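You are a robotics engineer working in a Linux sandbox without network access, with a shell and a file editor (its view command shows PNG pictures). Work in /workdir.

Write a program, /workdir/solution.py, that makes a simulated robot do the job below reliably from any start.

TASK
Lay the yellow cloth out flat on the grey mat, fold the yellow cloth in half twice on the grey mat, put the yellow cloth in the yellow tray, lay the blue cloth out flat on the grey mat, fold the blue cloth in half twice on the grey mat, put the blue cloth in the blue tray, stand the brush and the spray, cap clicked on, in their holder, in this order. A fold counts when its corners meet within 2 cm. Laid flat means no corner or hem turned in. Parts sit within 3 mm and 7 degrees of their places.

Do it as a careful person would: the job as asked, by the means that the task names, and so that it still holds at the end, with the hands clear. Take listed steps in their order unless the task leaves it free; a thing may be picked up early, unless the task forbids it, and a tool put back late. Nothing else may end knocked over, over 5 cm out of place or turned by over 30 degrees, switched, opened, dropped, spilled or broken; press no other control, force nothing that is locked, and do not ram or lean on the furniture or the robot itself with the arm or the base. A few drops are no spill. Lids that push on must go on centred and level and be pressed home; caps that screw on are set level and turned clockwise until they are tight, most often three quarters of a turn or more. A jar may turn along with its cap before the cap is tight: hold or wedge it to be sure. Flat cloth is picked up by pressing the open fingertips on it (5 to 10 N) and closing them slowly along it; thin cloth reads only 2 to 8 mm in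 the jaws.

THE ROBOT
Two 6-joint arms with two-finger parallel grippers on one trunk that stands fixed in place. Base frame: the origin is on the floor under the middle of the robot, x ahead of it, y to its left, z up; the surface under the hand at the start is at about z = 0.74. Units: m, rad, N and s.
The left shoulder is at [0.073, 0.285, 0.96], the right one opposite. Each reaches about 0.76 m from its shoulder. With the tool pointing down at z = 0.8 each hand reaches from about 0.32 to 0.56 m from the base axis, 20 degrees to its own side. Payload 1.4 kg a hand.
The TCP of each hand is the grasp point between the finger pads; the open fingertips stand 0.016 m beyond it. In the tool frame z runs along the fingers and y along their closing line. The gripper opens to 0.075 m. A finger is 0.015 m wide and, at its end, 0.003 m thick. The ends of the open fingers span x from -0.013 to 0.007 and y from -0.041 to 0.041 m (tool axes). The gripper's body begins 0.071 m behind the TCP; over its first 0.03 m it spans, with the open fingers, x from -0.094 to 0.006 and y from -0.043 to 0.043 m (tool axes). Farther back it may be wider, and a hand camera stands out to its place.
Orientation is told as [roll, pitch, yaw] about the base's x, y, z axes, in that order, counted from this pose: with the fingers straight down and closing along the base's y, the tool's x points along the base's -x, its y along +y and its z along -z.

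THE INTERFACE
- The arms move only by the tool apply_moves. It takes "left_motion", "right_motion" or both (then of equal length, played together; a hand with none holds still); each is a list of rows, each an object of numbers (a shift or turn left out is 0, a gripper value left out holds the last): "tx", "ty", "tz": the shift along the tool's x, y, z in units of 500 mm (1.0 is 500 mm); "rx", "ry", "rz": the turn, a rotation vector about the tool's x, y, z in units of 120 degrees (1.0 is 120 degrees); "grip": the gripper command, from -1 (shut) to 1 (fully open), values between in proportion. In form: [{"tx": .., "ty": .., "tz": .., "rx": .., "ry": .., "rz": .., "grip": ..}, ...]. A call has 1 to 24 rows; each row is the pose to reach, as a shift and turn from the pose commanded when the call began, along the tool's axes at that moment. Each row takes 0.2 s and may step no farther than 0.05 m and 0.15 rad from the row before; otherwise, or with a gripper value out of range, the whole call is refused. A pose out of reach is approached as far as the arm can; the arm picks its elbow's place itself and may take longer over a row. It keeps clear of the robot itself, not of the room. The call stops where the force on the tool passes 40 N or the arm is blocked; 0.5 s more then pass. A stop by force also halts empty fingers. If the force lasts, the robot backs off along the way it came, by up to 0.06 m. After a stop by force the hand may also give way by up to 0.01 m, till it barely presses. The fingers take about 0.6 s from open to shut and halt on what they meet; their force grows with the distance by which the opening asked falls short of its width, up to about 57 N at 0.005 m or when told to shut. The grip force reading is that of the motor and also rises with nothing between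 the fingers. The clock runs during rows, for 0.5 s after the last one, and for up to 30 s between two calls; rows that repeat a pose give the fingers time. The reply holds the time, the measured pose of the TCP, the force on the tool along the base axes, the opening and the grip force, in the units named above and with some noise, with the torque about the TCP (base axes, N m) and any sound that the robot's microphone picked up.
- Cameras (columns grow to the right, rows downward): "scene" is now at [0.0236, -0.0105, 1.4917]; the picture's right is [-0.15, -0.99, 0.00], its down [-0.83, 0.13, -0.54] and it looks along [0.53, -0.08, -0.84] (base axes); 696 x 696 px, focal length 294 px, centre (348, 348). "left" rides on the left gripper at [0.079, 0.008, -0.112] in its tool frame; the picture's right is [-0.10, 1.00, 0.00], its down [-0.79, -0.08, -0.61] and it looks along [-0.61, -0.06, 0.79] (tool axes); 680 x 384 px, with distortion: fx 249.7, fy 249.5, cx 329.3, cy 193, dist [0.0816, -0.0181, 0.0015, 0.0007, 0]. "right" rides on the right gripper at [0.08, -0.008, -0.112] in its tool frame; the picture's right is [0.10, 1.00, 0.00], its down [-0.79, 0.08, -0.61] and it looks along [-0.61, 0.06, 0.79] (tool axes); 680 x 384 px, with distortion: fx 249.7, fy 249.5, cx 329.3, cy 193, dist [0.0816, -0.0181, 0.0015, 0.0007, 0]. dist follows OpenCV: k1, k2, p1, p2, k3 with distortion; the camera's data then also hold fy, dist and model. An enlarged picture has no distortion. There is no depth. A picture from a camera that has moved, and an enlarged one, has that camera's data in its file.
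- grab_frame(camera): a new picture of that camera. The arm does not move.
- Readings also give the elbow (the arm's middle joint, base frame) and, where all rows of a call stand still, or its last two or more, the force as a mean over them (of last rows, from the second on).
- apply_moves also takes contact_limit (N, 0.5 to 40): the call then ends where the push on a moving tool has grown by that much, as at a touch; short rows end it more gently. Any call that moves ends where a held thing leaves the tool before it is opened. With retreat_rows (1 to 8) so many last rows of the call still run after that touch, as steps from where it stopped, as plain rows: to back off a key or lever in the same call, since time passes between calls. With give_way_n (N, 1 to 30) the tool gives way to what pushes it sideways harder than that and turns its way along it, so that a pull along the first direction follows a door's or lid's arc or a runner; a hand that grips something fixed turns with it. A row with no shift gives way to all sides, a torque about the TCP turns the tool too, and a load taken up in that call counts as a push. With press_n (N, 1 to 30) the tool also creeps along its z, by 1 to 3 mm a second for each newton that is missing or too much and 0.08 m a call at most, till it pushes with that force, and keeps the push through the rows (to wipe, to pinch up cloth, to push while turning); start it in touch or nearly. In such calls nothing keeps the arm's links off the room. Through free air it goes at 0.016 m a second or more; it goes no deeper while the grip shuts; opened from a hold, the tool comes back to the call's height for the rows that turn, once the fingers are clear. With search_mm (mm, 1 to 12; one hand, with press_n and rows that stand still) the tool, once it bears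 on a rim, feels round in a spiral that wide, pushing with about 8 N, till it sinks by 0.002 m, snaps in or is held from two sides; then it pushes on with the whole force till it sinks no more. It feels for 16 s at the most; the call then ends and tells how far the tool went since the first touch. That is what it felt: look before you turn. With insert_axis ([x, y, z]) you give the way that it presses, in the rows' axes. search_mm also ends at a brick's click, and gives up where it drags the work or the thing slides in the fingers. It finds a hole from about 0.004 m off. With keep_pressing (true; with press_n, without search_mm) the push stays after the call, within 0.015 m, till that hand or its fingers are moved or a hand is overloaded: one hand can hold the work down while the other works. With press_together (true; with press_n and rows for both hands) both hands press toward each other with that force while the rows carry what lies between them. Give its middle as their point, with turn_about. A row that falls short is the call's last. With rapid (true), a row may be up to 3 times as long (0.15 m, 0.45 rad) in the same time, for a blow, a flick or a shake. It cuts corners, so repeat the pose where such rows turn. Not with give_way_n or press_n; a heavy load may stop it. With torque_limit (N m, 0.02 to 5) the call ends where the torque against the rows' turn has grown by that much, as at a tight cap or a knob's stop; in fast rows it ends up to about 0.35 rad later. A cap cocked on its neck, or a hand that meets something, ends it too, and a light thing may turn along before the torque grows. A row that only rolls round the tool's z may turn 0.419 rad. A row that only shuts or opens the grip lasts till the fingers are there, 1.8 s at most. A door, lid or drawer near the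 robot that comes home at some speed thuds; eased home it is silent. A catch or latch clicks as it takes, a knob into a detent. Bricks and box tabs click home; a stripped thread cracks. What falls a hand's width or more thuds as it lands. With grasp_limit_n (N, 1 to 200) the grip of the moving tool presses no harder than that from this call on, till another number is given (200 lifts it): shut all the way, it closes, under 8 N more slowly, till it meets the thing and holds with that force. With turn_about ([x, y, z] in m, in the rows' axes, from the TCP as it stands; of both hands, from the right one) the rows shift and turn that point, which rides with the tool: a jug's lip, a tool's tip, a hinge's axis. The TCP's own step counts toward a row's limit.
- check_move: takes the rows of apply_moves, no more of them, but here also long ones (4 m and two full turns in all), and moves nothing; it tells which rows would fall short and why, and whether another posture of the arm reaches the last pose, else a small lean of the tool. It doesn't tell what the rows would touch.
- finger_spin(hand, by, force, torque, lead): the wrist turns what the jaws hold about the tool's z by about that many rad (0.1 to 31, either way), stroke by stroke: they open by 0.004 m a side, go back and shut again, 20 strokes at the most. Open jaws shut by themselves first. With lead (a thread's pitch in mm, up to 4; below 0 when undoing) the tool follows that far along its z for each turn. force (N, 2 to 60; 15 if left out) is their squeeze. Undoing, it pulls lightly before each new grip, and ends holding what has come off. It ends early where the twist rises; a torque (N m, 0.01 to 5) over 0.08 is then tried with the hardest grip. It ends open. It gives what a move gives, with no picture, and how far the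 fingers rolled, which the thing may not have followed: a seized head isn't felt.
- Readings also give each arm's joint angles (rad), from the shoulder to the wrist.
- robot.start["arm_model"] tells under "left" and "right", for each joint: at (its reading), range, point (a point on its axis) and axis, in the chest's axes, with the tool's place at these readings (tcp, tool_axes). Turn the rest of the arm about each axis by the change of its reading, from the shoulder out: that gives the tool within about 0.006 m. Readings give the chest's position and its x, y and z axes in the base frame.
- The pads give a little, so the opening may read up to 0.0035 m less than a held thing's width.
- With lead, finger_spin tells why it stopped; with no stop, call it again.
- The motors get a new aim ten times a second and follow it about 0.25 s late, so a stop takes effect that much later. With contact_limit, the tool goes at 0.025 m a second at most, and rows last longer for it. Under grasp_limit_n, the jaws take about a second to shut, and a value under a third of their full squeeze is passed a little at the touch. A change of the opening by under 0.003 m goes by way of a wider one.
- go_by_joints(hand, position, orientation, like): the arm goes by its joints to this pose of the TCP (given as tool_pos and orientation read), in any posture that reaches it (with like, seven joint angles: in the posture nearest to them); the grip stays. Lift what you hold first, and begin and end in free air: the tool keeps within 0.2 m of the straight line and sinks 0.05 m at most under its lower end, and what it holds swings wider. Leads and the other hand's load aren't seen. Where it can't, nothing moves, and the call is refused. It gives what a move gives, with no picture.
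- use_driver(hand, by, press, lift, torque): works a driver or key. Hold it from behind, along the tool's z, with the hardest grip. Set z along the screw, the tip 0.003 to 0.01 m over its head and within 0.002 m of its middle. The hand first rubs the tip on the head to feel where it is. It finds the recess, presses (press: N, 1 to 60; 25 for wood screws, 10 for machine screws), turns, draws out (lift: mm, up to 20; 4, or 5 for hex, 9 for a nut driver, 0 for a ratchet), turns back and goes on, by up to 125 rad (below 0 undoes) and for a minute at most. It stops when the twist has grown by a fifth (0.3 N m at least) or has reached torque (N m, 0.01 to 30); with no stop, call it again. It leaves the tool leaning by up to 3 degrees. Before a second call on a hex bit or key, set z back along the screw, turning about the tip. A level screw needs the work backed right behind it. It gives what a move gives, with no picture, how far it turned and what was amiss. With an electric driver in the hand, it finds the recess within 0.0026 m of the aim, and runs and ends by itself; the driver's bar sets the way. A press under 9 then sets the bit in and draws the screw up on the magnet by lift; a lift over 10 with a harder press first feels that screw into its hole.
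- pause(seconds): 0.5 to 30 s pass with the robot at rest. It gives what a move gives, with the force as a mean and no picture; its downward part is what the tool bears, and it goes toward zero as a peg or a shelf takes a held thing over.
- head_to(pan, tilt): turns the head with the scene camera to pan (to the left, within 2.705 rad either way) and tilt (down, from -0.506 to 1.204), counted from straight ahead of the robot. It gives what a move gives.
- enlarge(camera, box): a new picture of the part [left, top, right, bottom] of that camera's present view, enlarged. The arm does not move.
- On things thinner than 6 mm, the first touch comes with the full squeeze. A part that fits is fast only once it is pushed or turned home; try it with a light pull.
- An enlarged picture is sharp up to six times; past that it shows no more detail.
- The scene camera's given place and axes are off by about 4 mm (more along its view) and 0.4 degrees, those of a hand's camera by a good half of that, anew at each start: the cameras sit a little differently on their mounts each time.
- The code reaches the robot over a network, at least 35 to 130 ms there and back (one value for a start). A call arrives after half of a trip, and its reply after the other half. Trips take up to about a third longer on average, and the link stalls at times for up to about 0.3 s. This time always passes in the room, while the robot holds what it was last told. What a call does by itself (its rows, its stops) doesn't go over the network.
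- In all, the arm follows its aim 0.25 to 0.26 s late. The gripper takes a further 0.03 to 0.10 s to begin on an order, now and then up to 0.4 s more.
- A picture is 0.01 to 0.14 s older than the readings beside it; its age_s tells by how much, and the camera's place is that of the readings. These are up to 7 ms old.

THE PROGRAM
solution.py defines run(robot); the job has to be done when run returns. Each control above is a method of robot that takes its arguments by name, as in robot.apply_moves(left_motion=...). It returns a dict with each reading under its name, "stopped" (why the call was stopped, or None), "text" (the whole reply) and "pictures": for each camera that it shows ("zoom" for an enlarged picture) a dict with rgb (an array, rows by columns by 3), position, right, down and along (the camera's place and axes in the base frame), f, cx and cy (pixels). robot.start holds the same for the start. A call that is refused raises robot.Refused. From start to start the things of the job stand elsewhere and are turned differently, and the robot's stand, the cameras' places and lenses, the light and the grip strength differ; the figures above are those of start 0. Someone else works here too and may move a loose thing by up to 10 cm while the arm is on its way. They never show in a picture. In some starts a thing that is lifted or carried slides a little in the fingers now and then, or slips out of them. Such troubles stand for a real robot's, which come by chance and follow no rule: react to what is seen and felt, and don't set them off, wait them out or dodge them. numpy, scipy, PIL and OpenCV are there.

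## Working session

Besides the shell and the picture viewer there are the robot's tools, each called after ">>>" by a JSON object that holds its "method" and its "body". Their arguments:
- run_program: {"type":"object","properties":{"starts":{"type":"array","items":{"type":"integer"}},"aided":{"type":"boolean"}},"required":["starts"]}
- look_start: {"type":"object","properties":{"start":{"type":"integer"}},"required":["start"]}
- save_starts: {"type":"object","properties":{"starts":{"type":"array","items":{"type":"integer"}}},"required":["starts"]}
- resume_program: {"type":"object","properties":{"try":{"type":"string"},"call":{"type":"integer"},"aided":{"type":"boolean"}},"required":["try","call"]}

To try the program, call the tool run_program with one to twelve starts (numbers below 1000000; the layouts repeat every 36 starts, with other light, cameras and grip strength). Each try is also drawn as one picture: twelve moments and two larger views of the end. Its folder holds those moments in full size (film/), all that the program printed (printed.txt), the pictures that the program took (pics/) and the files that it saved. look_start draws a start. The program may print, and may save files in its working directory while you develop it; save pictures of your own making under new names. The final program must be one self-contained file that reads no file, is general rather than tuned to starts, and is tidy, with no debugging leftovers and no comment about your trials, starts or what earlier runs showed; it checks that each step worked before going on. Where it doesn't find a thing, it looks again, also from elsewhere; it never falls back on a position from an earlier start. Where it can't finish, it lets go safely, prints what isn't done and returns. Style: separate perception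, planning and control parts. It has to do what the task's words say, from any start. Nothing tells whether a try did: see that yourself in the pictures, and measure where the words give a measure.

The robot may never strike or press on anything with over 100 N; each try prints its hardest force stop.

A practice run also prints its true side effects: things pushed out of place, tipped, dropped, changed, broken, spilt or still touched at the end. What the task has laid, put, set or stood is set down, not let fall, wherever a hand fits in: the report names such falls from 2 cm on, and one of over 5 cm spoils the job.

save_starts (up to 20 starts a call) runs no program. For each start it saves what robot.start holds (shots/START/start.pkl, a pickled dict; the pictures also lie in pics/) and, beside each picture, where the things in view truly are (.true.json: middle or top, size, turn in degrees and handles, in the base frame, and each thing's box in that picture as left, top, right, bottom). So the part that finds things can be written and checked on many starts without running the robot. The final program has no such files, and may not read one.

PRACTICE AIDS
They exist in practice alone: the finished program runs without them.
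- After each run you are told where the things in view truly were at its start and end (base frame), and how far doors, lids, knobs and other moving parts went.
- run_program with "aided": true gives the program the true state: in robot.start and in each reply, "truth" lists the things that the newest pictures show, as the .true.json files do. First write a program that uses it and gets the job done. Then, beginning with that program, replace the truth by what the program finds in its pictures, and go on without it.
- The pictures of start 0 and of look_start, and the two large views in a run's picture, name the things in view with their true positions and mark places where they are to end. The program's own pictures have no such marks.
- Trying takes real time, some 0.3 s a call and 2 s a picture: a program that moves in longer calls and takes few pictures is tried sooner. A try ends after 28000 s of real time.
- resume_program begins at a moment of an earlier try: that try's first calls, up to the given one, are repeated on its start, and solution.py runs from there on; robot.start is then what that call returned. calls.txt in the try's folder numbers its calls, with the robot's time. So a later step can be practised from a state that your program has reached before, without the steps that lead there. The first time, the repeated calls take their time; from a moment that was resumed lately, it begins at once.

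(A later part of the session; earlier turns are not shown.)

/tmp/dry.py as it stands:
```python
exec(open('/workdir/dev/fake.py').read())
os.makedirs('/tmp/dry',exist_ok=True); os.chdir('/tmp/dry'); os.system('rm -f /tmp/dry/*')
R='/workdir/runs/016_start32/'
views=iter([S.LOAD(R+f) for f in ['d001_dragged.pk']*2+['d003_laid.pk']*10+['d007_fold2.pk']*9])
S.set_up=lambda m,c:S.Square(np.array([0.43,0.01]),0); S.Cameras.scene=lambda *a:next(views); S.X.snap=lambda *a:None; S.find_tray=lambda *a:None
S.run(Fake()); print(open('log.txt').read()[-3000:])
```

```bash
cd /workdir && cat src/50_control.py src/60_setup.py dev/dbg.py dev/xlib.py
```

```text
# ----------------------------------------------------------------------------
# Control: moves, cameras and touches
# ----------------------------------------------------------------------------

ROW_TIME, MAX_ROWS = 0.2, 24


def grip_value(opening):
    return float(np.clip(2 * opening / FULL_OPENING - 1, -1, 1))


class Motion:
    """Moves the hands between true poses, keeping track of what is commanded."""

    def __init__(self, robot):
        self.robot = robot
        self.reply = robot.start
        self.arms = {hand: Arm(hand) for hand in HANDS}
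        self.command = {hand: self.reading(hand) for hand in HANDS}
        self.opening = {hand: FULL_OPENING if self.width(hand) > 0.07 else self.width(hand) for hand in HANDS}

    def call(self, name, **arguments):
        reply = getattr(self.robot, name)(**arguments)
        if "left_tool_pos" in reply:
            self.reply = reply
        return reply

    def reading(self, hand):
        turn = Rotation.from_euler("xyz", self.reply[hand + "_orientation"]).as_matrix()
        return Pose(np.array(self.reply[hand + "_tool_pos"], float), turn @ POINTING_DOWN)

    def pose(self, hand):
        return self.arms[hand].true_pose(self.reading(hand))

    def width(self, hand):
        return self.reply[hand + "_gripper_width"]

    def force(self, hand):
        return np.array(self.reply[hand + "_force"], float)

    def _rows(self, hand, steps):
        start, rows = self.command[hand], []
        for pose, opening in steps:
            shift = start.R.T @ (pose.p - start.p) / 0.5
            turn = rot_vector(start.R.T @ pose.R) / np.radians(120)
            values = map(float, (*shift, *turn, grip_value(opening)))
            rows.append(dict(zip(("tx", "ty", "tz", "rx", "ry", "rz", "grip"), values)))
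        return rows

    def play(self, steps, **options):
        """Run rows of (commanded pose, opening) per hand. Returns why they ended early, or None."""
        count = max(map(len, steps.values()))
        steps = {hand: rows + rows[-1:] * (count - len(rows)) for hand, rows in steps.items()}
        for first in range(0, count, MAX_ROWS):
            part = {hand: rows[first:first + MAX_ROWS] for hand, rows in steps.items()}
            reply = self.call("apply_moves", **{hand + "_motion": self._rows(hand, rows)
                                                for hand, rows in part.items()}, **options)
            cut = reply["stopped"] or next((key for key in reply if "out of reach" in key), None)
            for hand, rows in part.items():
                self.command[hand], self.opening[hand] = rows[-1]
                if cut or "press_n" in options:
                    self.command[hand] = self.reading(hand)
            if cut:
                return cut
        return None

    def steps(self, ways, speed, openings=None, leads=None):
        """Rows through the true poses in ways, all hands passing theirs together."""
        rows = {hand: [] for hand in ways}
        last = dict(self.command)
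        for poses in zip(*ways.values()):
            goal = {hand: self.arms[hand].reading_for(pose) for hand, pose in zip(ways, poses)}
            goal = {hand: pose.led(leads[hand]) if leads else pose for hand, pose in goal.items()}
            count = max(max(norm(goal[hand].p - last[hand].p) / (speed * ROW_TIME),
                            norm(rot_vector(last[hand].R.T @ goal[hand].R)) / 0.14) for hand in ways)
            count = max(1, int(np.ceil(count)))
            for hand in ways:
                opening = (openings or {}).get(hand, self.opening[hand])
                rows[hand] += [(last[hand].towards(goal[hand], (k + 1) / count), opening) for k in range(count)]
            last.update(goal)
        return rows

    def move(self, ways, speed=0.22, openings=None, leads=None, **options):
        return self.play(self.steps(ways, speed, openings, leads), **options)

    def travel(self, ways, openings=None):
        """Go through these true poses in free air, turning the joints evenly."""
        rows = {hand: [] for hand in ways}
        last = {hand: self.arms[hand].joints(self.command[hand]) for hand in ways}
        for poses in zip(*ways.values()):
            goal = {hand: self.arms[hand].joints(self.arms[hand].reading_for(pose)) for hand, pose in zip(ways, poses)}
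            for count in itertools.count(1):
                part = {hand: [self.arms[hand].chain(q)[0] for q in np.linspace(last[hand], goal[hand], count + 1)]
                        for hand in ways}
                if all(norm(b.p - a.p) < 0.06 and norm(rot_vector(a.R.T @ b.R)) < 0.24
                       for way in part.values() for a, b in zip(way, way[1:])):
                    break
            for hand in ways:
                rows[hand] += [(pose, (openings or {}).get(hand, self.opening[hand])) for pose in part[hand][1:]]
            last = goal
        return self.play({hand: way + way[-1:] for hand, way in rows.items()}, rapid=True)

    def lead(self, hand):
        """How far the command is ahead of the reading."""
        command, reading = self.command[hand], self.reading(hand)
        return Pose(command.p - reading.p, command.R @ reading.R.T)

    def press(self, poses, force):
        """From just above, press down at these true poses. Returns the leads that keep the push."""
        lags = {hand: self.lead(hand) for hand in poses}
        leads = {hand: lags[hand].led(self.arms[hand].give(pose, -force * UP)) for hand, pose in poses.items()}
        rows = self.steps({hand: [pose] for hand, pose in poses.items()}, 0.1, leads=lags)
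        for hand, pose in poses.items():
            touch, opening = rows[hand][-1]
            push = self.arms[hand].reading_for(pose).led(leads[hand])
            count = int(max(norm(push.p - touch.p) / 0.04, norm(rot_vector(touch.R.T @ push.R)) / 0.12)) + 1
            rows[hand] += [(touch.towards(push, k / count), opening) for k in range(count + 1)]
        self.play(rows)
        return leads

    def settle(self, goals, reach=0.0015, turn=0.006, tries=4):
        """Push the commands on until the hands, which trail them, stand at these true poses."""
        goals = {hand: self.arms[hand].reading_for(pose) for hand, pose in goals.items()}
        for _ in range(tries):
            steps = {}
            for hand, goal in goals.items():
                now, command = self.reading(hand), self.command[hand]
                shift, twist = goal.p - now.p, rot_vector(goal.R @ now.R.T)
                if norm(shift) > reach or norm(twist) > turn:
                    shift, twist = np.clip(shift, -0.02, 0.02), np.clip(twist, -0.06, 0.06)
                    steps[hand] = [(Pose(command.p + shift, rot(twist) @ command.R), self.opening[hand])]
            if not steps:
                return None
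            cut = self.play(steps)
            if cut:
                return cut
        return None

    def grip(self, openings, rows=1, **options):
        """Take the jaws to these openings evenly, with the hands standing still."""
        return self.play({hand: [(self.command[hand], self.opening[hand] + (goal - self.opening[hand]) * (k + 1) / rows)
                                 for k in range(rows)] for hand, goal in openings.items()}, **options)


class Cameras:
    """Takes pictures and gives them their cameras' true poses."""

    def __init__(self, motion):
        self.motion = motion
        self.correction = Pose(np.zeros(3), np.eye(3))
        self.wide = {}

    def _take(self, camera, name, **arguments):
        reply = self.motion.call(name, camera=camera, **arguments)
        view = View(next(iter(reply["pictures"].values())))
        if camera == "scene":
            view.pose = Pose(view.told.p + self.correction.p, self.correction.R @ view.told.R)
        else:
            view.pose = self.motion.arms[camera].true_camera(self.motion.reading(camera), view.told)
        return view

    def whole(self, camera):
        self.wide[camera] = self._take(camera, "grab_frame")
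        return self.wide[camera]

    def enlarged(self, camera, box):
        return self._take(camera, "enlarge", box=[int(round(v)) for v in box])

    def scene(self, places, border=0.0, height=0.0):
        """An enlarged scene picture that holds these places on the table."""
        wide = self.wide["scene"]
        corners = [at(place + border * corner, z) for place in np.atleast_2d(places)
                   for corner in SQUARE for z in (0.0, height)]
        pixels = wide.project(corners)
        size = len(wide.rgb)
        half = float(np.clip(np.ptp(pixels, axis=0).max() / 2, size / 12, size / 2))
        middle = np.clip((pixels.min(0) + pixels.max(0)) / 2, half, size - half)
        return self.enlarged("scene", [*(middle - half), *(middle + half)])


def sighting_poses(arm, mat):
    """Hand poses of varied posture from which the camera sees most of the mat."""
    wishes = [(-0.16, 0.08, 0.20, 0.1, 0.15), (-0.08, 0.07, 0.15, 1.3, 0.15), (-0.05, 0.10, 0.13, 0.7, 0.45),
              (-0.14, -0.04, 0.16, 0.0, 0.35), (-0.02, 0.00, 0.13, 1.0, 0.10), (-0.12, 0.02, 0.21, 0.6, 0.20),
              (-0.10, 0.13, 0.14, 0.9, 0.05)]
    poses = []
    for x, y, height, yaw, lean in wishes:
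        point = at(mat.place([x, y * arm.side]), height)
        point[0] = max(point[0], 0.26)
        options = (Pose(point, tool_axes(-arm.side * yaw, lean + more)) for more in np.arange(0, 0.5, 0.05))
        poses += list(itertools.islice((pose for pose in options if arm.margin(pose) > 0.15), 1))
    return poses


def set_up(motion, cameras):
    """Clear the view, find the mat and calibrate the scene camera and both arms against it."""
    motion.move({hand: [parking_pose(hand)] for hand in HANDS}, openings=dict.fromkeys(HANDS, FULL_OPENING))
    for pan, tilt in ((-0.1, 1.0), (0.1, 0.9), (-0.3, 0.9)):
        motion.call("head_to", pan=pan, tilt=tilt)
        mat = find_mat(cameras.whole("scene"))
        view = mat and cameras.scene(mat.middle, MAT_HALF + 0.04)
        fit = mat and fit_camera_to_mat(view, mat, (25, 12, 5, 3))
        if fit:
            break
    else:
        raise Failed("the mat was not found")
    shift = (view.told.p - fit[0].p) * [1, 1, 0]
    mat.middle = mat.middle + shift[:2]
    cameras.correction = Pose(fit[0].p + shift - view.told.p, fit[0].R @ view.told.R.T)
    cameras.wide["scene"].pose = fit[0].moved(shift)
    for hand in HANDS:
        arm, sightings = motion.arms[hand], []
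        fingertips = fingertip_gaps(cameras.enlarged(hand, [250, 120, 420, 216]), motion.reading(hand),
                                    motion.width(hand))
        for pose in sighting_poses(arm, mat):
            motion.travel({hand: [pose]})
            view = cameras.whole(hand)
            fit = fit_camera_to_mat(view, mat, (32, 15, 6, 3), gripper_shadow(view))
            if fit:
                sightings.append(Sighting(motion.reading(hand), view.told, *fit))
                arm.errors = fit_arm_errors(arm, sightings, fingertips)
        DBG(hand, len(sightings), 'sightings, last err', fit and np.degrees(rot_vector(fit[0].R @ view.pose.R.T)).round(2), fit and ((fit[0].p - view.pose.p) * 1e3).round(1), bool(fingertips))
        if len(sightings) < 3:
            raise Failed(f"the {hand} camera does not see the mat")
        motion.travel({hand: [parking_pose(hand)]})
    return mat


import pickle as _pk, time as _time, os as _os
np.set_printoptions(precision=4, suppress=True, linewidth=200)
_T0 = _time.time()
def DBG(*a):
    with open('log.txt', 'a') as f: print(*a, file=f)
_N = [0]
def SAVE(name, obj):
    _N[0] += 1
    if isinstance(obj, np.ndarray):
        cv2.imwrite(f'd{_N[0]:03d}_{name}.jpg', obj[..., ::-1] if obj.ndim == 3 else obj, [1, 92])
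    else:
        d = {k: ((v.p, v.R) if isinstance(v, Pose) else v) for k, v in obj.__dict__.items()}
        _pk.dump(d, open(f'd{_N[0]:03d}_{name}.pk', 'wb'))
def LOAD(f):
    v = View.__new__(View); d = _pk.load(open(f, 'rb'))
    v.__dict__.update({k: (Pose(*x) if isinstance(x, tuple) else x) for k, x in d.items()}); return v
_call = Motion.call
_CALLS = [0]
def _logged(self, name, **k):
    t0 = self.reply['time_s']; r = _call(self, name, **k); _CALLS[0] += 1
    n = len(k.get('left_motion', k.get('right_motion', [])))
    with open('texts.txt', 'a') as f: print(f'#{_CALLS[0]} {name} rows={n} dt={r.get("time_s", t0) - t0:.1f}', ' | '.join(l for l in r['text'].split('\n') if not any(w in l for w in ('elbow', 'chest', 'torque:', 'head pan', 'orientation'))) if name == 'apply_moves' else '', file=f)
    cut = r.get('stopped') or next((key + ' ' + str(r[key]) for key in r if 'out of reach' in key), None)
    extra = [l for l in r['text'].split('\n') if ('sound' in l or 'leant' in l or 'heard' in l)]
    if cut or extra: DBG('   !', _CALLS[0], name, cut, extra)
    if 'truth' in r: self.truth = {**getattr(self, 'truth', {}), **{t['name']: t for t in r['truth']}}
    return r
Motion.call = _logged
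def NOW(m): return f"[#{_CALLS[0]} t={m.reply['time_s']} real={_time.time()-_T0:.0f}]"
def DRAW(cloth, marks=(), scale=2):
    im = cv2.resize(cloth.top, None, fx=scale, fy=scale, interpolation=cv2.INTER_CUBIC)
    P = lambda p: tuple(int(v) for v in np.round((cloth.grid.pixel(p) + 0.5) * scale - 0.5))
    for c in cloth.corners:
        col = (255, 0, 0) if c.quality > 0.3 else (255, 255, 255)
        cv2.circle(im, P(c.place), 4, col, 1)
        cv2.putText(im, f'{c.quality:.2f}', P(c.place + 0.012 * c.inward), 0, 0.5, col, 1)
    for p in marks: cv2.drawMarker(im, P(p), (255, 0, 255), 1, 12, 2)
    cv2.putText(im, f'A={cloth.area*1e4:.0f}', (2, im.shape[0] - 5), 0, 0.6, (0, 255, 0), 1)
    n = max(im.shape[:2] + (330 * scale,)); out = np.zeros((n, n, 3), np.uint8); out[:im.shape[0], :im.shape[1]] = im
    return out

def tipz(m, h):
    p = m.pose(h); return round(((p.tip[2] - TABLE) - 0.005 * abs(p.R[2, 0])) * 1e3, 1)
def state(m, hs):
    return ' | '.join(f"{h[0]} {m.pose(h).tip[:2].round(3)} z={tipz(m,h)} tilt={np.degrees(m.pose(h).R[2,1]):.1f} w={m.width(h)*1e3:.1f} g={m.reply[h+'_gripper_force']:.0f} F={m.force(h).round(0)}" for h in hs) + f" t={m.reply['time_s']} #{_CALLS[0]}"
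def ways(lst): return {h: [d[h] for d in lst] for h in lst[0]}
class X:
    def __init__(s, robot):
        s.m = Motion(robot); s.c = Cameras(s.m); s.mat = set_up(s.m, s.c); s.room = Room(s.m.arms, s.mat); DBG(s.mat, NOW(s.m), _os.getcwd())
        s.rng = np.random.default_rng(int(robot.start['pictures']['scene']['f'] * 1e4)); s.strip = {h: [] for h in HANDS}; s.photos = True
    def snap(s, hs, label):
        for h in hs if s.photos and label.startswith(getattr(s,'keep','')) else ():
            im = cv2.resize(s.c.enlarged(h, [235, 75, 435, 188]).rgb, (400, 226), interpolation=cv2.INTER_AREA); im = np.clip(im.astype(np.float32) ** 0.8 * 3.3, 0, 255).astype(np.uint8)
            cv2.putText(im, f'{h[0]} {label} w={s.m.width(h)*1e3:.1f}', (3, 16), 0, 0.55, (255, 0, 255), 2); s.strip[h].append(im)
    def flush(s, name):
        for h in HANDS:
            if s.strip[h]: SAVE(f'strip_{name}_{h[0]}', np.hstack(s.strip[h])); s.strip[h] = []
    def land(s, poses, force):
        m = s.m; up = {h: p.moved(0.009 * UP) for h, p in poses.items()}
        m.move({h: [p.moved(-0.004 * UP)] for h, p in up.items()}, speed=0.15); m.settle(up, reach=0.003, turn=0.008, tries=2)
        L = m.press(poses, force); DBG(' landed', state(m, poses), 'miss', [((m.pose(h).tip - p.tip)[:2] * 1e3).round(1).tolist() for h, p in poses.items()])
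        return L
    def approach(s, P):
        ends = {h: p.pose(0.04) for h, p in P.items()}; via = s.room.way_in(ends)
        if via is None or s.m.travel(ways(via + [ends]), openings={h: p.opening for h, p in P.items()}): raise Failed('approach')
    def close(s, P, L, floor, rows=8):
        m = s.m; R = {}
        for h, p in P.items():
            R[h] = [(m.arms[h].reading_for(p.pose(floor, p.opening * max(0, 1 - (k + 1.5) / rows))).led(L[h]).moved(0.001 * (k % 2) * np.r_[along(p.yaw), 0]), p.opening * (1 - (k + 1) / rows)) for k in range(rows)]
        cut = m.play(R)
        if cut: m.grip(dict.fromkeys(P, 0.0))
        DBG(' closed', bool(cut), state(m, P))
    def pinch(s, P, press=6, floor=0.001, tries=3):
        m = s.m; s.approach(P); todo = dict(P)
        for k in range(tries):
            L = s.land({h: p.pose(floor) for h, p in todo.items()}, press + 4 * k); s.snap(todo, 'landed')
            s.close(todo, L, floor); s.snap(todo, 'closed')
            todo = {h: p for h, p in todo.items() if m.width(h) < 0.0005}
            if not todo: return True
            DBG(' MISSED', list(todo), k)
            m.grip({h: p.opening for h, p in todo.items()}); m.move({h: [p.pose(0.02)] for h, p in todo.items()})
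        return False
    def withdraw(s, hs, dz=0.05):
        m = s.m; up = {h: s.room.raised(h, m.pose(h), dz * UP) or m.pose(h).moved(dz * UP) for h in hs}
        m.move(ways([up]), speed=0.15); s.snap(hs, 'up'); via = s.room.way_in(up) or []
        m.travel(ways(via + [{h: parking_pose(h) for h in hs}]))
    def spread(s, S, onward, floor, sweep, top, press):
        m = s.m; on = np.r_[onward, 0]; slide = sweep + 0.009
        at0 = {h: p.pose(floor, 0.0).moved(-slide * on) for h, p in S.items()}
        P2 = {h: p.moved(top * UP + sweep * on) for h, p in at0.items()}; P3 = {h: p.moved(0.004 * UP) for h, p in at0.items()}
        m.move({h: [p.moved(0.006 * UP)] for h, p in P2.items()}, speed=0.1, leads={h: m.lead(h) for h in S}); m.settle(P2, reach=0.003, turn=0.015, tries=2); DBG(' top', state(m, S)); s.snap(S, f'top{top}')
        m.move({h: [p.moved(-0.006 * on)] for h, p in P3.items()}, speed=0.05, leads={h: Pose(m.lead(h).p * [0, 0, 1], m.lead(h).R) for h in S}); DBG(' swept', state(m, S)); s.snap(S, f'sweep{sweep}')
        m.settle(P3, reach=0.005, turn=0.012, tries=1)
        L = m.press(at0, press); DBG(' pressed', state(m, S)); s.snap(S, f'press{press}')
        L = {h: Pose(l.p - on * (l.p @ on) + 0.005 * on, l.R) for h, l in L.items()}
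        n = 11; rows = {h: [(m.arms[h].reading_for(p.pose(floor, p.opening * np.clip((k - 1) / 8, 0, 1)).moved(-slide * on * max(0, 1 - (k + 1) / 4))).led(L[h]), p.opening * np.clip((k - 2) / 8, 0, 1)) for k in range(n)] for h, p in S.items()}
        m.play(rows); DBG(' spread', state(m, S), [p.place.round(3).tolist() for p in S.values()]); s.snap(S, 'spread')
    def carry(s, plan, name, floor=0.001, speed=0.15, sweep=0.022, top=0.027, press=4, squeeze=9, release=0.016):
        m = s.m; P = plan.pinches; DBG('carry', name, sweep, top, press, {h: (p.place.round(3).tolist(), round(np.degrees(p.yaw)), round(float(p.lean), 2)) for h, p in P.items()})
        s.widths = None
        if s.pinch(P, press=squeeze, floor=floor):
            if plan.spread:
                m.move(ways(plan.way), speed=speed); DBG(' carried', state(m, P)); s.widths = [round(m.width(h) * 1e3, 1) for h in P]
                s.spread(plan.spread, plan.onward, 0.001, sweep, top, press)
            elif len(P) == 2:
                m.move(ways(plan.way[:2]), speed=speed); DBG(' lifted', state(m, P)); s.snap(P, 'lifted'); SAVE('air', s.c.scene([p.place for p in P.values()], 0.13, 0.1).rgb)
                m.move(ways(plan.way[2:-1]), speed=speed); DBG(' carried', state(m, P)); s.snap(P, 'down'); s.widths = [round(m.width(h) * 1e3, 1) for h in P]
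                m.settle(plan.way[-2], reach=0.004, turn=0.05, tries=1); m.grip(dict.fromkeys(P, release)); m.move(ways(plan.way[-1:]), speed=0.06, leads={h: m.lead(h) for h in P}); s.snap(P, 'free')
            else:
                m.move(ways(plan.way[:2]), speed=speed); DBG(' lifted', state(m, P)); s.snap(P, 'lifted')
                m.move(ways(plan.way[2:]), speed=speed); m.settle(plan.way[-1], reach=0.004, turn=0.05, tries=1); DBG(' carried', state(m, P)); s.snap(P, 'down'); m.grip(dict.fromkeys(P, 0.025)); s.snap(P, 'free')
        else: m.grip(dict.fromkeys(P, 0.04))
        s.withdraw(P); s.flush(name)
    def look(s, colour, tray, name):
        v = s.c.scene(s.mat.middle + [0, 0.03 if colour == 'yellow' else -0.05], 0.26); cl = find_cloth(v, colour, tray); q = Quad(cl); SAVE(name, v); SAVE(name, DRAW(cl, q.corners))
        DBG(name, 'area', round(cl.area * 1e4), 'len', (q.lengths * 1e3).round(), 'cgap', (q.corner_gaps * 1e3).round(), 'hgap', (q.hem_gaps * 1e3).round(), [(k.place.round(3).tolist(), round(k.quality, 2)) for k in cl.corners if k.quality > 0.05], NOW(s.m))
        return cl, q
def four(cl):
    best = None
    for q in itertools.combinations(sorted(cl.corners, key=lambda k: k.index), 4):
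        p = np.array([k.place for k in q])
        e = np.r_[np.linalg.norm(p - np.roll(p, 1, 0), axis=1) - 0.25, np.linalg.norm(p - np.roll(p, 2, 0), axis=1)[:2] - 0.3536]
        if best is None or norm(e) < best[0]: best = (norm(e), q)
    return best
def run(robot):
    try: go(robot)
    except Exception as e:
        import traceback; DBG(traceback.format_exc())
```

```bash
cd /workdir && cat dev/e8.py dev/fake.py dev/dry.py build.py; ls runs | sed 's/_start.*//' | sort | uniq -c | tail -30; du -sh runs; df -h /workdir
```

```text
def quad_corners(cl,q):
    out=[]
    for k,p in enumerate(q.corners):
        near=[c for c in cl.corners if norm(c.place-p)<0.014]; i=int(np.linalg.norm(cl.outline-p,axis=1).argmin())
        best=max(near,key=lambda c:c.square,default=None); ed=np.array([unit(q.corners[k-1]-p),unit(q.corners[(k+1)%4]-p)])
        if best is None or best.square<0.3: best=Corner(p,i,ed,None,1.57,0.0,0.0)
        else: best=Corner(best.place,best.index,ed,None,1.57,best.square,best.quality)
        out.append(best)
    return out
def quadlike(cl,q): return q is not None and cl.area>0.057 and abs(q.lengths-0.25).max()<0.02
def pairs(cl,q):
    if quadlike(cl,q):
        K=quad_corners(cl,q); return [(-K[i].square-K[(i+1)%4].square,K[i],K[(i+1)%4],0.25) for i in range(4)]
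    out=[]; n=len(cl.outline)
    for a,b in itertools.permutations([k for k in cl.corners if k.angle<2.2],2):
        arc=(b.index-a.index)%n; ch=norm(a.place-b.place)
        if not(0.13<ch<0.275) or arc>340: continue
        bulge=max(0,(-(cl.stretch(a.index,0,arc)-a.place)@left_of(unit(b.place-a.place))).max())
        L=min(0.25,ch+0.6*(arc/1e3-ch)) if bulge<0.02 else min(0.25,ch)
        sharp=lambda k:max(k.quality,0.3*np.clip((2.1-k.angle)/0.6,0,1))
        out.append((sharp(a)+sharp(b)-15*abs(L-0.25)-12*bulge,a,b,L))
    return sorted(out,key=lambda t:-t[0])[:4]
def pull(x,cl,hands):
    room,mat=x.room,x.mat; opts=[]
    for K in cl.corners:
        out=unit(K.place-cl.middle)
        for d in itertools.product(np.arange(-0.12,0.13,0.04),repeat=2):
            dest=mat.place(d); u=unit(dest-K.place); L=norm(dest-K.place)
            if L<0.08 or K.angle>2.2: continue
            opts.append((norm(dest-0.17*u-mat.middle)*6-out@u*1.0-K.quality*0.5-0.2*(2.2-K.angle),K,dest))
    for _,K,dest in sorted(opts,key=lambda t:t[0])[:60]:
        for h in sorted(HANDS,key=lambda h:-SIDE[h]*K.place[1])[:1]:
            if norm(dest-x.m.arms[h].base[:2])>0.60: continue
            p=plan_drag(room,h,cl,K,[dest],0.055)
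            if p and room.way_in({h:p.pinches[h].pose(0.04)}) is not None: return p
def one(x,place,yaw,**k):
    o=[(2*(p.lean-0.1)**2+abs(p.yaw-azimuth(x.room,h,place))*0.1+norm(place-x.m.arms[h].base[:2]),h,p) for h in HANDS for p, in leaning_pinches(x.room,h,[place],yaw,**k)[:1]]
    return min(o,key=lambda t:t[0])[1:] if o else (None,None)
def go(robot):
    x=X(robot); m,c,mat,room=x.m,x.c,x.mat,x.room; rng=x.rng; no=int(_os.getcwd().split('start')[-1]); col='blue' if no in BLUE else 'yellow'; side=1 if col=='yellow' else -1
    x.keep=('top','sweep','press','spread'); trays={}
    for cc,sg in (('yellow',1),('blue',-1)):
        v=c.scene(mat.place([[-0.24,0.08*sg],[0.25,0.47*sg]])); trays[cc]=find_tray(v,cc); room.things[cc]=rim_balls(trays[cc])
        if cc==col: cl=find_cloth(v,cc,trays[cc]); SAVE('heap',v); SAVE('heap',DRAW(cl))
    tray=trays[col]; c.whole('scene')
    for n in ('screen spray','dust brush','spray cap'):
        if n in m.truth: t=m.truth[n]; room.things[n]=column_balls(t['centre'],t['size'][0]/2,t['size'][2])
    room.things['holder']=np.vstack([column_balls(mat.place([dx,-0.43]),0.022,0.025) for dx in (-0.03,0,0.03)])
    cy=np.clip(0,mat.middle[1]-0.025,mat.middle[1]+0.025); targets=[np.array([mat.middle[0]+dx,cy]) for dx in (-0.01,-0.025,-0.04,0.01,0.025)]
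    q=None
    for k in range(9):
        if m.reply['time_s']>215: return
        if no in FOLD and k>1 and quadlike(cl,q) and cl.area>0.059: break
        tail=float(rng.choice([0.011,0.016,0.021])); sweep=float(rng.choice([0.018,0.028])); top=tail+float(rng.choice([0.008,0.014])); plans=[]; t0=_time.time()
        if norm(cl.middle-mat.middle)<0.17:
            for sc,a,b,L in pairs(cl,q):
                p=plan_hang(room,cl,a,b,targets,L,(1.57,0.009,tail,0.044,0.0))
                if p: plans.append((p[0]-4*sc,p[1],a,b,L))
        DBG('plan time',round(_time.time()-t0,1))
        if not plans:
            p=pull(x,cl,HANDS)
            if not p: DBG('no plan'); return
            x.carry(p,'drag',sweep=0.02,top=0.022); cl,q=x.look(col,tray,'dragged'); continue
        _,p,a,b,L=min(plans,key=lambda p:p[0]); DBG('pair',a.place,b.place,round(a.quality,2),round(b.quality,2),round(L,3))
        def gaps(cl,q,pl,pr):
            K=quad_corners(cl,q); i,j=(int(np.linalg.norm(q.corners-pp,axis=1).argmin()) for pp in (pl,pr)); return [f'{q.corner_gaps[n]*1e3:.0f}/{K[n].square:.1f}' for n in (i,j,(2*i-j)%4,(2*j-i)%4)]
        before=gaps(cl,q,p.pinches['left'].place,p.pinches['right'].place); a0=cl.area
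        SAVE('plan',DRAW(cl,[pp.place+sg*pp.opening/2*left_of(along(pp.yaw)) for pp in p.pinches.values() for sg in (-1,1)]))
        x.carry(p,'hang',speed=0.18,sweep=sweep,top=round(top,3)); cl,q=x.look(col,tray,'laid')
        DBG('RES',col,'tail',tail,'sweep',sweep,'top',round(top,3),'way',int(p.onward[0]),'area',round(a0*1e4),round(cl.area*1e4),'before',*before,'after',*gaps(cl,q,p.spread['left'].place,p.spread['right'].place),'hem',int(q.hem_gaps.max()*1e3),'w',x.widths)
    if no not in FOLD: return
    opening,squeeze,kind=FOLD[no]; x.keep=''
    t0=_time.time(); p=plan_first_fold(room,q,side,((0.008,0.008),opening)); DBG('plan time',round(_time.time()-t0,1),p and p.onward)
    x.carry(p,'fold1',speed=0.12); u=p.onward; cl,q=x.look(col,tray,'fold1')
    x.keep='trial'
    for share,(op,sq) in zip((0.22,0.78),TRIALS[no]):
        k=int((q.midpoints@u).argmin()); a,b=q.corners[k],q.corners[(k+1)%4]; d=left_of(unit(b-a)); e=a+share*(b-a); e=cl.outline[np.linalg.norm(cl.outline-e,axis=1).argmin()]
        h,p=one(x,e+0.010*d,heading(d),opening=op); DBG('layers',op,sq,h,p)
        if not h: continue
        if x.pinch({h:p},press=sq,floor=0.002,tries=1):
            x.snap([h],f'trial{op} {sq}'); m.move({h:[p.pose(0.04)]},speed=0.08); DBG(' lifted',state(m,[h])); x.snap([h],'trial up'); m.move({h:[p.pose(0.006)]},speed=0.08)
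            L=m.press({h:p.pose(0.002)},6); m.grip({h:op},rows=6)
        else: m.grip({h:op})
        x.withdraw([h]); x.flush('layers')
    x.keep=''; cl,q=x.look(col,tray,'trials'); k=int((q.midpoints@u).argmax())
    p=plan_second_fold(room,q.midpoints[k],q.midpoints[(k+2)%4],0.25,side,(0.010,0.010),opening); DBG('fold2',p and p.onward)
    holder=min(HANDS,key=lambda h:norm(p.pinches[h].place-q.midpoints[k])); closed=p.way[-1][holder].tip[:2]
    x.carry(p,'fold2',speed=0.1,floor=0.002,squeeze=squeeze,release=0.02); cl,q=x.look(col,tray,'fold2')
    k=int(np.linalg.norm(q.corners-closed,axis=1).argmin()); d=q.inward(k); tip=cl.outline[(cl.outline@d).argmin()]; h='left' if side>0 else 'right'
    p=plan_stow(room,h,tip,d,tray,kind,0.05); DBG('stow',kind,bool(p))
    x.carry(p,'stow',speed=0.1,floor=0.003); v=c.scene(tray.middle,0.12); SAVE('tray',v.rgb)
BLUE=(1,4,24)
FOLD={6:(0.06,8,(0,0.012,0.04,0.08)),7:(0.075,8,(1,0.025,0.04,0)),12:(0.06,14,(0,0.03,0.04,0)),15:(0.075,14,(0,0.012,0.04,0.04)),2:(0.05,8,(1,0.015,0.04,0))}
TRIALS={6:((0.075,4),(0.05,14)),7:((0.06,4),(0.06,20)),12:((0.075,8),(0.04,20)),15:((0.06,8),(0.05,4)),2:((0.075,14),(0.06,14))}
"""Offline dry run: a perfect fake robot that replays saved scene pictures; only catches coding errors."""
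import sys,os,pickle,glob,importlib.util,numpy as np
spec=importlib.util.spec_from_file_location('sol','/workdir/solution.py'); S=importlib.util.module_from_spec(spec); sys.modules['sol']=S; spec.loader.exec_module(S)
from scipy.spatial.transform import Rotation
class Fake:
    def __init__(s):
        s.P={h:S.parking_pose(h) for h in S.HANDS}; s.w=dict.fromkeys(S.HANDS,0.075); s.t=0; s.start=s.reply(); s.start['pictures']={'scene':{'f':float(sys.argv[1]) if len(sys.argv)>1 else 290.0}}
    def reply(s):
        r={'time_s':round(s.t,1),'stopped':None,'text':''}
        for h,p in s.P.items(): r.update({h+'_tool_pos':p.p,h+'_orientation':Rotation.from_matrix(p.R@S.POINTING_DOWN).as_euler('xyz'),h+'_gripper_width':max(s.w[h],0.0015),h+'_gripper_force':0,h+'_force':[0,0,0]})
        return r
    def apply_moves(s,rapid=False,**k):
        for h in S.HANDS:
            p0=s.P[h]
            for r in k.get(h+'_motion',[]):
                p=S.Pose(p0.p+p0.R@np.array([r['tx'],r['ty'],r['tz']])*0.5,p0.R@S.rot(np.array([r['rx'],r['ry'],r['rz']])*np.radians(120)))
                f=3 if rapid else 1
                assert S.norm(p.p-s.P[h].p)<0.05*f and S.norm(S.rot_vector(p.R.T@s.P[h].R))<0.15*f,'row too long'
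                s.P[h]=p; s.w[h]=(r['grip']+1)/2*0.075
        s.t+=0.5+0.2*max(len(v) for n,v in k.items() if 'motion' in n); return s.reply()
exec(open('/workdir/dev/fake.py').read())
no=sys.argv[2]; d=f'/tmp/dry_start{no}'; os.makedirs(d,exist_ok=True); os.chdir(d); os.system(f'rm -f {d}/*')
R='/workdir/runs/'
first=[glob.glob(R+f'010_start0/d00*_{n}.pk')[0] for n in ('yellow','blue')]
views=iter([S.LOAD(f) for f in first+[R+'017_start0/d002_dragged.pk']+[R+'017_start0/d006_laid.pk']*(1 if int(no) in S.FOLD else 20)+[R+'017_start0/d014_fold1.pk']*20])
S.set_up=lambda m,c:(setattr(m,'truth',{}),S.Square(np.array([0.433,0.01]),0))[1]; S.Cameras.scene=lambda *a:next(views); S.Cameras.whole=lambda *a:None; S.X.snap=lambda *a:None
S.run(Fake()); os.system("grep -vE '^ (landed|closed|pressed|spread|carried|top|swept)' log.txt | cut -c1-200 | tail -40")
"""build.py [experiment.py] | build.py final : concatenates src/ into solution.py (and dev/S.py for offline use)."""
import glob,sys,re
src=''.join(open(f).read() for f in sorted(glob.glob('/workdir/src/*.py')))
dbg=open('/workdir/dev/dbg.py').read()
open('/workdir/dev/S.py','w').write(src+dbg)
if len(sys.argv)>1 and sys.argv[1]=='final':
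    out=''.join(l for l in src.splitlines(True) if not re.match(r'\s*(DBG|SAVE)\(',l) and '#DEV' not in l).rstrip()+'\n'
else:
    out=src+dbg+''.join(open(f).read() for f in sys.argv[1:])
compile(out,'solution.py','exec')
open('/workdir/solution.py','w').write(out)
      1 003
      1 004
      3 005
      1 006
      1 007
      1 008
      1 009
     12 010
      3 011
      1 012
      3 013
      2 014
      6 015
      7 016
      8 017
     12 018
     12 019
2.0G	runs
Filesystem      Size  Used Avail Use% Mounted on
/dev/vda        252G  3.6G   78G   5% /
```

```bash
cd /workdir && cat dev/mont.py dev/seq.py dev/corners.py dev/zoom.py; ls runs/019_start3* | head -60; ls -d runs/019* runs/018* runs/017* runs/016*; cat dev/e6.py
```

```text
import sys,pickle
from PIL import Image, ImageDraw
def load(f):
    if f.endswith('.pkl'): return Image.fromarray(pickle.load(open(f,'rb'))['pic']['rgb'])
    if f.endswith('.pk'): return Image.fromarray(pickle.load(open(f,'rb'))['rgb'])
    return Image.open(f).convert('RGB')
out,cols,w=sys.argv[1],int(sys.argv[2]),int(sys.argv[3]); fs=sys.argv[4:]
ims=[load(f) for f in fs]
ims=[i.resize((w,int(i.size[1]*w/i.size[0])),Image.LANCZOS) for i in ims]
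h=max(i.size[1] for i in ims)
W=Image.new('RGB',(cols*w,h*((len(ims)+cols-1)//cols)))
for k,i in enumerate(ims):
    ImageDraw.Draw(i).text((3,3),'/'.join(fs[k].split('/')[-2:]).replace('start','').rsplit('.',1)[0][-40:],fill=(255,0,255))
    W.paste(i,((k%cols)*w,(k//cols)*h))
W.save(out)
"""seq.py out run starts pattern width maxcols: one row per start."""
import sys,glob,re
from PIL import Image,ImageDraw
out,run,starts,pat,w,mc=sys.argv[1:7]; w=int(w); mc=int(mc); rows=[]
for s in starts.split(','):
    fs=[f for f in sorted(glob.glob(f'/workdir/runs/{run}_start{s}/d*.jpg')) if re.search(pat,f.split('/')[-1])]
    rows+=[(s,fs[k:k+mc]) for k in range(0,len(fs),mc)]
W=Image.new('RGB',(w*max(len(f) for _,f in rows),w*len(rows)))
for r,(s,fs) in enumerate(rows):
    for c,f in enumerate(fs):
        i=Image.open(f).convert('RGB'); k=w/max(i.size); i=i.resize((int(i.size[0]*k),int(i.size[1]*k)),Image.LANCZOS); ImageDraw.Draw(i).text((2,1),s+' '+f.split('/')[-1][1:-4],fill=(255,80,255)); W.paste(i,(c*w,r*w))
W.save(out)
"""corners.py out colour files.pk... : 4 corner close-ups per picture."""
import sys; sys.path.insert(0,'/workdir/dev')
from S import *
rows=[]
for f in sys.argv[3:]:
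    v=LOAD(f); cl=find_cloth(v,sys.argv[2]); q=Quad(cl); ims=[]
    for k in np.argsort([heading(p-q.middle) for p in q.corners])[::-1]:
        g=Grid(q.corners[k]+0.025*q.inward(k),0.04,0.0004); im=v.sample(v.rgb,g.points(0.002)).astype(np.float32)
        ref=np.median(im[v.sample(cl.mask,g.points(0.002))>0].max(-1)); im=np.clip((im/ref)**1.6*190,0,255).astype(np.uint8)
        cv2.putText(im,f"{f.split('start')[1][:7]} {q.corner_gaps[k]*1e3:.0f}",(2,12),0,0.45,(255,0,255),1); ims.append(im)
    rows.append(np.hstack(ims))
if len(rows)%2: rows.append(rows[0]*0)
cv2.imwrite(sys.argv[1],np.vstack([np.hstack(rows[k:k+2]) for k in range(0,len(rows),2)])[...,::-1])
import sys; sys.path.insert(0,'/workdir/dev')
from S import *
def crop(f,xy,half=0.05,n=400):
    v=LOAD(f); g=Grid(xy,half,2*half/(n-1)); px=v.project(g.points(0.002)).astype(np.float32)
    im=cv2.remap(v.rgb,px[...,0],px[...,1],cv2.INTER_CUBIC).astype(np.float32)
    m=np.percentile(im.max(-1),98); return np.clip((im/m)**1.6*250,0,255).astype(np.uint8)
if __name__=='__main__':
    R='runs/016_start'
    L=[(R+'32/d001_dragged.pk',(0.25,0.03)),(R+'32/d003_laid.pk',(0.31,-0.11)),(R+'32/d007_fold2.pk',(0.32,-0.1)),(R+'0/d003_laid.pk',(0.3,-0.09)),(R+'0/d005_laid.pk',(0.32,-0.1)),(R+'0/d007_laid.pk',(0.32,-0.11)),(R+'0/d005_laid.pk',(0.29,0.1)),(R+'14/d007_laid.pk',(0.54,-0.1))]
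    ims=[crop(*l) for l in L]
    cv2.imwrite('/tmp/m.png',np.vstack([np.hstack(ims[:4]),np.hstack(ims[4:])])[...,::-1])
calls.txt
d001_heap.pk
d002_heap.jpg
d003_strip_drag_l.jpg
d004_dragged.pk
d005_dragged.jpg
d006_plan.jpg
d007_strip_hang_l.jpg
d008_strip_hang_r.jpg
d009_laid.pk
d010_laid.jpg
d011_plan.jpg
d012_laid.pk
d013_laid.jpg
d014_plan.jpg
d015_strip_hang_l.jpg
d016_strip_hang_r.jpg
d017_laid.pk
d018_laid.jpg
d019_plan.jpg
d020_strip_hang_l.jpg
d021_strip_hang_r.jpg
d022_laid.pk
d023_laid.jpg
d024_plan.jpg
d025_strip_hang_l.jpg
d026_strip_hang_r.jpg
d027_laid.pk
d028_laid.jpg
film
film.png
log.txt
pics
printed.txt
solution.py
texts.txt
runs/016_start0
runs/016_start12
runs/016_start14
runs/016_start15
runs/016_start2
runs/016_start32
runs/016_start6
runs/017_start0
runs/017_start12
runs/017_start14
runs/017_start15
runs/017_start2
runs/017_start32
runs/017_start6
runs/017_start7
runs/018_start0
runs/018_start1
runs/018_start11
runs/018_start14
runs/018_start21
runs/018_start24
runs/018_start3
runs/018_start31
runs/018_start34
runs/018_start4
runs/018_start8
runs/018_start9
runs/019_start0
runs/019_start1
runs/019_start11
runs/019_start12
runs/019_start15
runs/019_start2
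runs/019_start24
runs/019_start3
runs/019_start4
runs/019_start6
runs/019_start7
runs/019_start9
def quad_corners(cl,q):
    out=[]
    for k,p in enumerate(q.corners):
        near=[c for c in cl.corners if norm(c.place-p)<0.035]; i=int(np.linalg.norm(cl.outline-p,axis=1).argmin())
        best=max(near,key=lambda c:c.quality,default=None)
        if best is None or best.quality<0.25: best=Corner(cl.outline[i],i,np.array([unit(q.corners[k-1]-p),unit(q.corners[(k+1)%4]-p)]),None,1.57,0.1)
        out.append(best)
    return out
def one(x,place,yaw,**k):
    o=[(2*(p.lean-0.1)**2+abs(p.yaw-azimuth(x.room,h,place))*0.1+norm(place-x.m.arms[h].base[:2]),h,p) for h in HANDS for half,sg in ((0,1),(np.pi,-1)) for p, in leaning_pinches(x.room,h,[place],yaw+half,**{n:(v*sg if n in('anchor','roll') else v) for n,v in k.items()})[:1]]
    return min(o,key=lambda t:t[0])[1:] if o else (None,None)
def remedy(x,cl,q,k,kind):
    m=x.m; d=q.inward(k); i=int(np.argmax(np.where(abs((cl.outline-q.corners[k])@left_of(d))<0.004,-(cl.outline-q.corners[k])@d,-1))); edge=cl.outline[i]; DBG('remedy',kind,edge)
    if kind=='slide':
        h,p=one(x,edge+0.003*d,heading(d)+np.pi/2,opening=0.0)
        if not h: return
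        x.approach({h:p}); L=x.land({h:p.pose(0.001)},4); x.snap([h],'landed')
        m.move({h:[p.pose(0.001).moved([*0.04*d,0])]},speed=0.04,leads=L); x.snap([h],'in'); m.move({h:[p.pose(0.001).moved([*-0.01*d,0])]},speed=0.04,leads=L); x.snap([h],'out')
    if kind=='across':
        h,p=one(x,edge+0.03*d,heading(d))
        if not h: return
        if x.pinch({h:p},tries=1):
            m.move({h:[p.pose(0.05).moved([*0.01*d,0])]}); x.snap([h],'lift'); m.move({h:[p.pose(0.02).moved([*0.0*d,0]),p.pose(0.002).moved([*0.03*d,0])]},speed=0.06); x.snap([h],'down')
            L=m.press({h:p.pose(0.001).moved([*0.03*d,0])},4); m.move({h:[p.pose(0.001)]},speed=0.03,leads=L,openings={h:0.04})
        m.grip({h:0.04}); x.snap([h],'open')
    if kind=='bumps':
        h,p=one(x,edge+0.003*d,heading(d),opening=0.018)
        if not h: return
        x.approach({h:p}); L=x.land({h:p.pose(0.001)},8); x.snap([h],'landed'); m.grip({h:0.04}); x.snap([h],'open')
    if kind=='inboard':
        h,p=one(x,edge+0.045*d,heading(d)+np.pi/2)
        if not h: return
        if x.pinch({h:p},tries=1):
            m.move({h:[p.pose(0.06)]}); x.snap([h],'lift'); m.move({h:[p.pose(0.03).moved([*-0.01*d,0]),p.pose(0.003).moved([*0.04*d,0])]},speed=0.06); x.snap([h],'down')
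            L=m.press({h:p.pose(0.001).moved([*0.04*d,0])},4); m.move({h:[p.pose(0.001).moved([*-0.005*d,0])]},speed=0.04,leads=L,openings={h:0.04})
        m.grip({h:0.04}); x.snap([h],'open')
    x.withdraw([h]); x.flush('remedy_'+kind)
def go(robot):
    x=X(robot); m,c,mat,room=x.m,x.c,x.mat,x.room; rng=x.rng
    var=lambda:dict(sweep=float(rng.choice([0,0.02,0.02])),press=int(rng.choice([3,6])))
    for k in range(3):
        v=c.scene(mat.place([[-0.24,-0.1 if k else 0.08],[0.25,0.47]])); tray=tray if k else find_tray(v,'yellow'); cl=find_cloth(v,'yellow',tray)
        if cl.middle[1]<mat.middle[1]+0.12: break
        A,B=sorted(sorted(cl.corners,key=lambda k:-k.quality)[:2],key=lambda k:k.place[0])
        opts=[(A,a,b) for a,b in ((0.02,-0.09),(0,-0.08),(-0.03,-0.07),(-0.05,-0.05),(-0.07,-0.03))]
        if rng.random()<0.5: opts=[(B,a,b) for a,b in ((0.09,-0.07),(0.06,-0.07),(0.04,-0.06))]+opts
        x.carry(next(p for p in (plan_drag(room,'left',cl,K,[mat.place([a,b])],0.04) for K,a,b in opts) if p),'drag',**var())
    cl,q=x.look('yellow',tray,'dragged')
    cy=np.clip(0,mat.middle[1]-0.025,mat.middle[1]+0.025); targets=[np.array([mat.middle[0]+dx,cy]) for dx in (-0.01,-0.025,-0.04,0.01,0.025)]
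    for k in range(4):
        K=quad_corners(cl,q); plans=[]
        for i in range(4):
            a,b=K[i],K[(i+1)%4]; p=plan_hang(room,cl,a,b,targets)
            if p: plans.append((p[0]-3*(a.quality+b.quality),p[1]))
        if not plans: DBG('no plan'); break
        x.carry(min(plans,key=lambda p:p[0])[1],'hang',speed=0.17,**var()); cl,q=x.look('yellow',tray,'laid')
        for kind in rng.permutation(['slide','across','bumps','inboard']):
            if cl.area<0.059 or q.corner_gaps.max()<0.012: break
            remedy(x,cl,q,int(q.corner_gaps.argmax()),kind); cl,q=x.look('yellow',tray,'after_'+kind)
        if k>=1 and cl.area>0.059: break
    mids=sorted(q.midpoints,key=lambda p:p[1]); on=np.array([1.0,0]); T=np.array([min(mat.middle[0]+0.02,0.46),cy])
    x.carry(plan_fold(room,[mids[0],mids[3]],0.25,T,on,0.014),'fold',speed=0.11); cl,q=x.look('yellow',tray,'fold1')
    for share,kind in zip((0.5,0.2,0.8),rng.permutation(['along15','overedge','v4','v4roll','v5','both'])):
        k=int(q.midpoints[:,0].argmin()); a,b=q.corners[k],q.corners[(k+1)%4]; d=left_of(unit(b-a)); e=a+share*(b-a); e=cl.outline[np.linalg.norm(cl.outline-e,axis=1).argmin()]
        across=heading(d)-np.pi/2
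        h,p={'along15':lambda:one(x,e+0.008*d,heading(d),opening=0.05),'overedge':lambda:one(x,e+0.002*d,heading(d)),'v4':lambda:one(x,e+0.013*d,across,anchor=1.0,roll=0.02),
             'v4roll':lambda:one(x,e+0.013*d,across,anchor=1.0,roll=0.08),'v5':lambda:one(x,e+0.013*d,across,roll=0.05),'both':lambda:one(x,e+0.024*d,across,anchor=1.0)}[kind]()
        DBG('layers',kind,h,p)
        if not h: continue
        if x.pinch({h:p},press=15 if kind=='along15' else 6,floor=0.002,tries=1):
            m.move({h:[p.pose(0.04,0.0).moved([*0.012*d,0])]},speed=0.08); DBG(' lifted',state(m,[h])); x.snap([h],kind); m.move({h:[p.pose(0.006,0.0)]},speed=0.08)
            L=m.press({h:p.pose(0.002,0.0)},3); m.move({h:[p.pose(0.002)]},speed=0.03,leads=L,openings={h:p.opening})
        m.grip({h:p.opening}); x.withdraw([h]); x.flush('layers_'+kind); cl,q=x.look('yellow',tray,'after_'+kind)
```

```bash
cd /workdir && python3 dev/mont.py /tmp/heaps.jpg 6 300 $(ls runs/019_*/d002_heap.jpg runs/018_*/d*_heap.jpg 2>/dev/null | head -24) && ls runs/019_*/d002_heap.jpg runs/018_*/d*_heap.jpg | head -24
```

```text
runs/018_start0/d002_heap.jpg
runs/018_start1/d002_heap.jpg
runs/018_start11/d002_heap.jpg
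runs/018_start14/d002_heap.jpg
runs/018_start21/d002_heap.jpg
runs/018_start24/d002_heap.jpg
runs/018_start3/d002_heap.jpg
runs/018_start31/d002_heap.jpg
runs/018_start34/d002_heap.jpg
runs/018_start4/d002_heap.jpg
runs/018_start8/d002_heap.jpg
runs/018_start9/d002_heap.jpg
runs/019_start0/d002_heap.jpg
runs/019_start1/d002_heap.jpg
runs/019_start11/d002_heap.jpg
runs/019_start12/d002_heap.jpg
runs/019_start15/d002_heap.jpg
runs/019_start2/d002_heap.jpg
runs/019_start24/d002_heap.jpg
runs/019_start3/d002_heap.jpg
runs/019_start4/d002_heap.jpg
runs/019_start6/d002_heap.jpg
runs/019_start7/d002_heap.jpg
runs/019_start9/d002_heap.jpg
```

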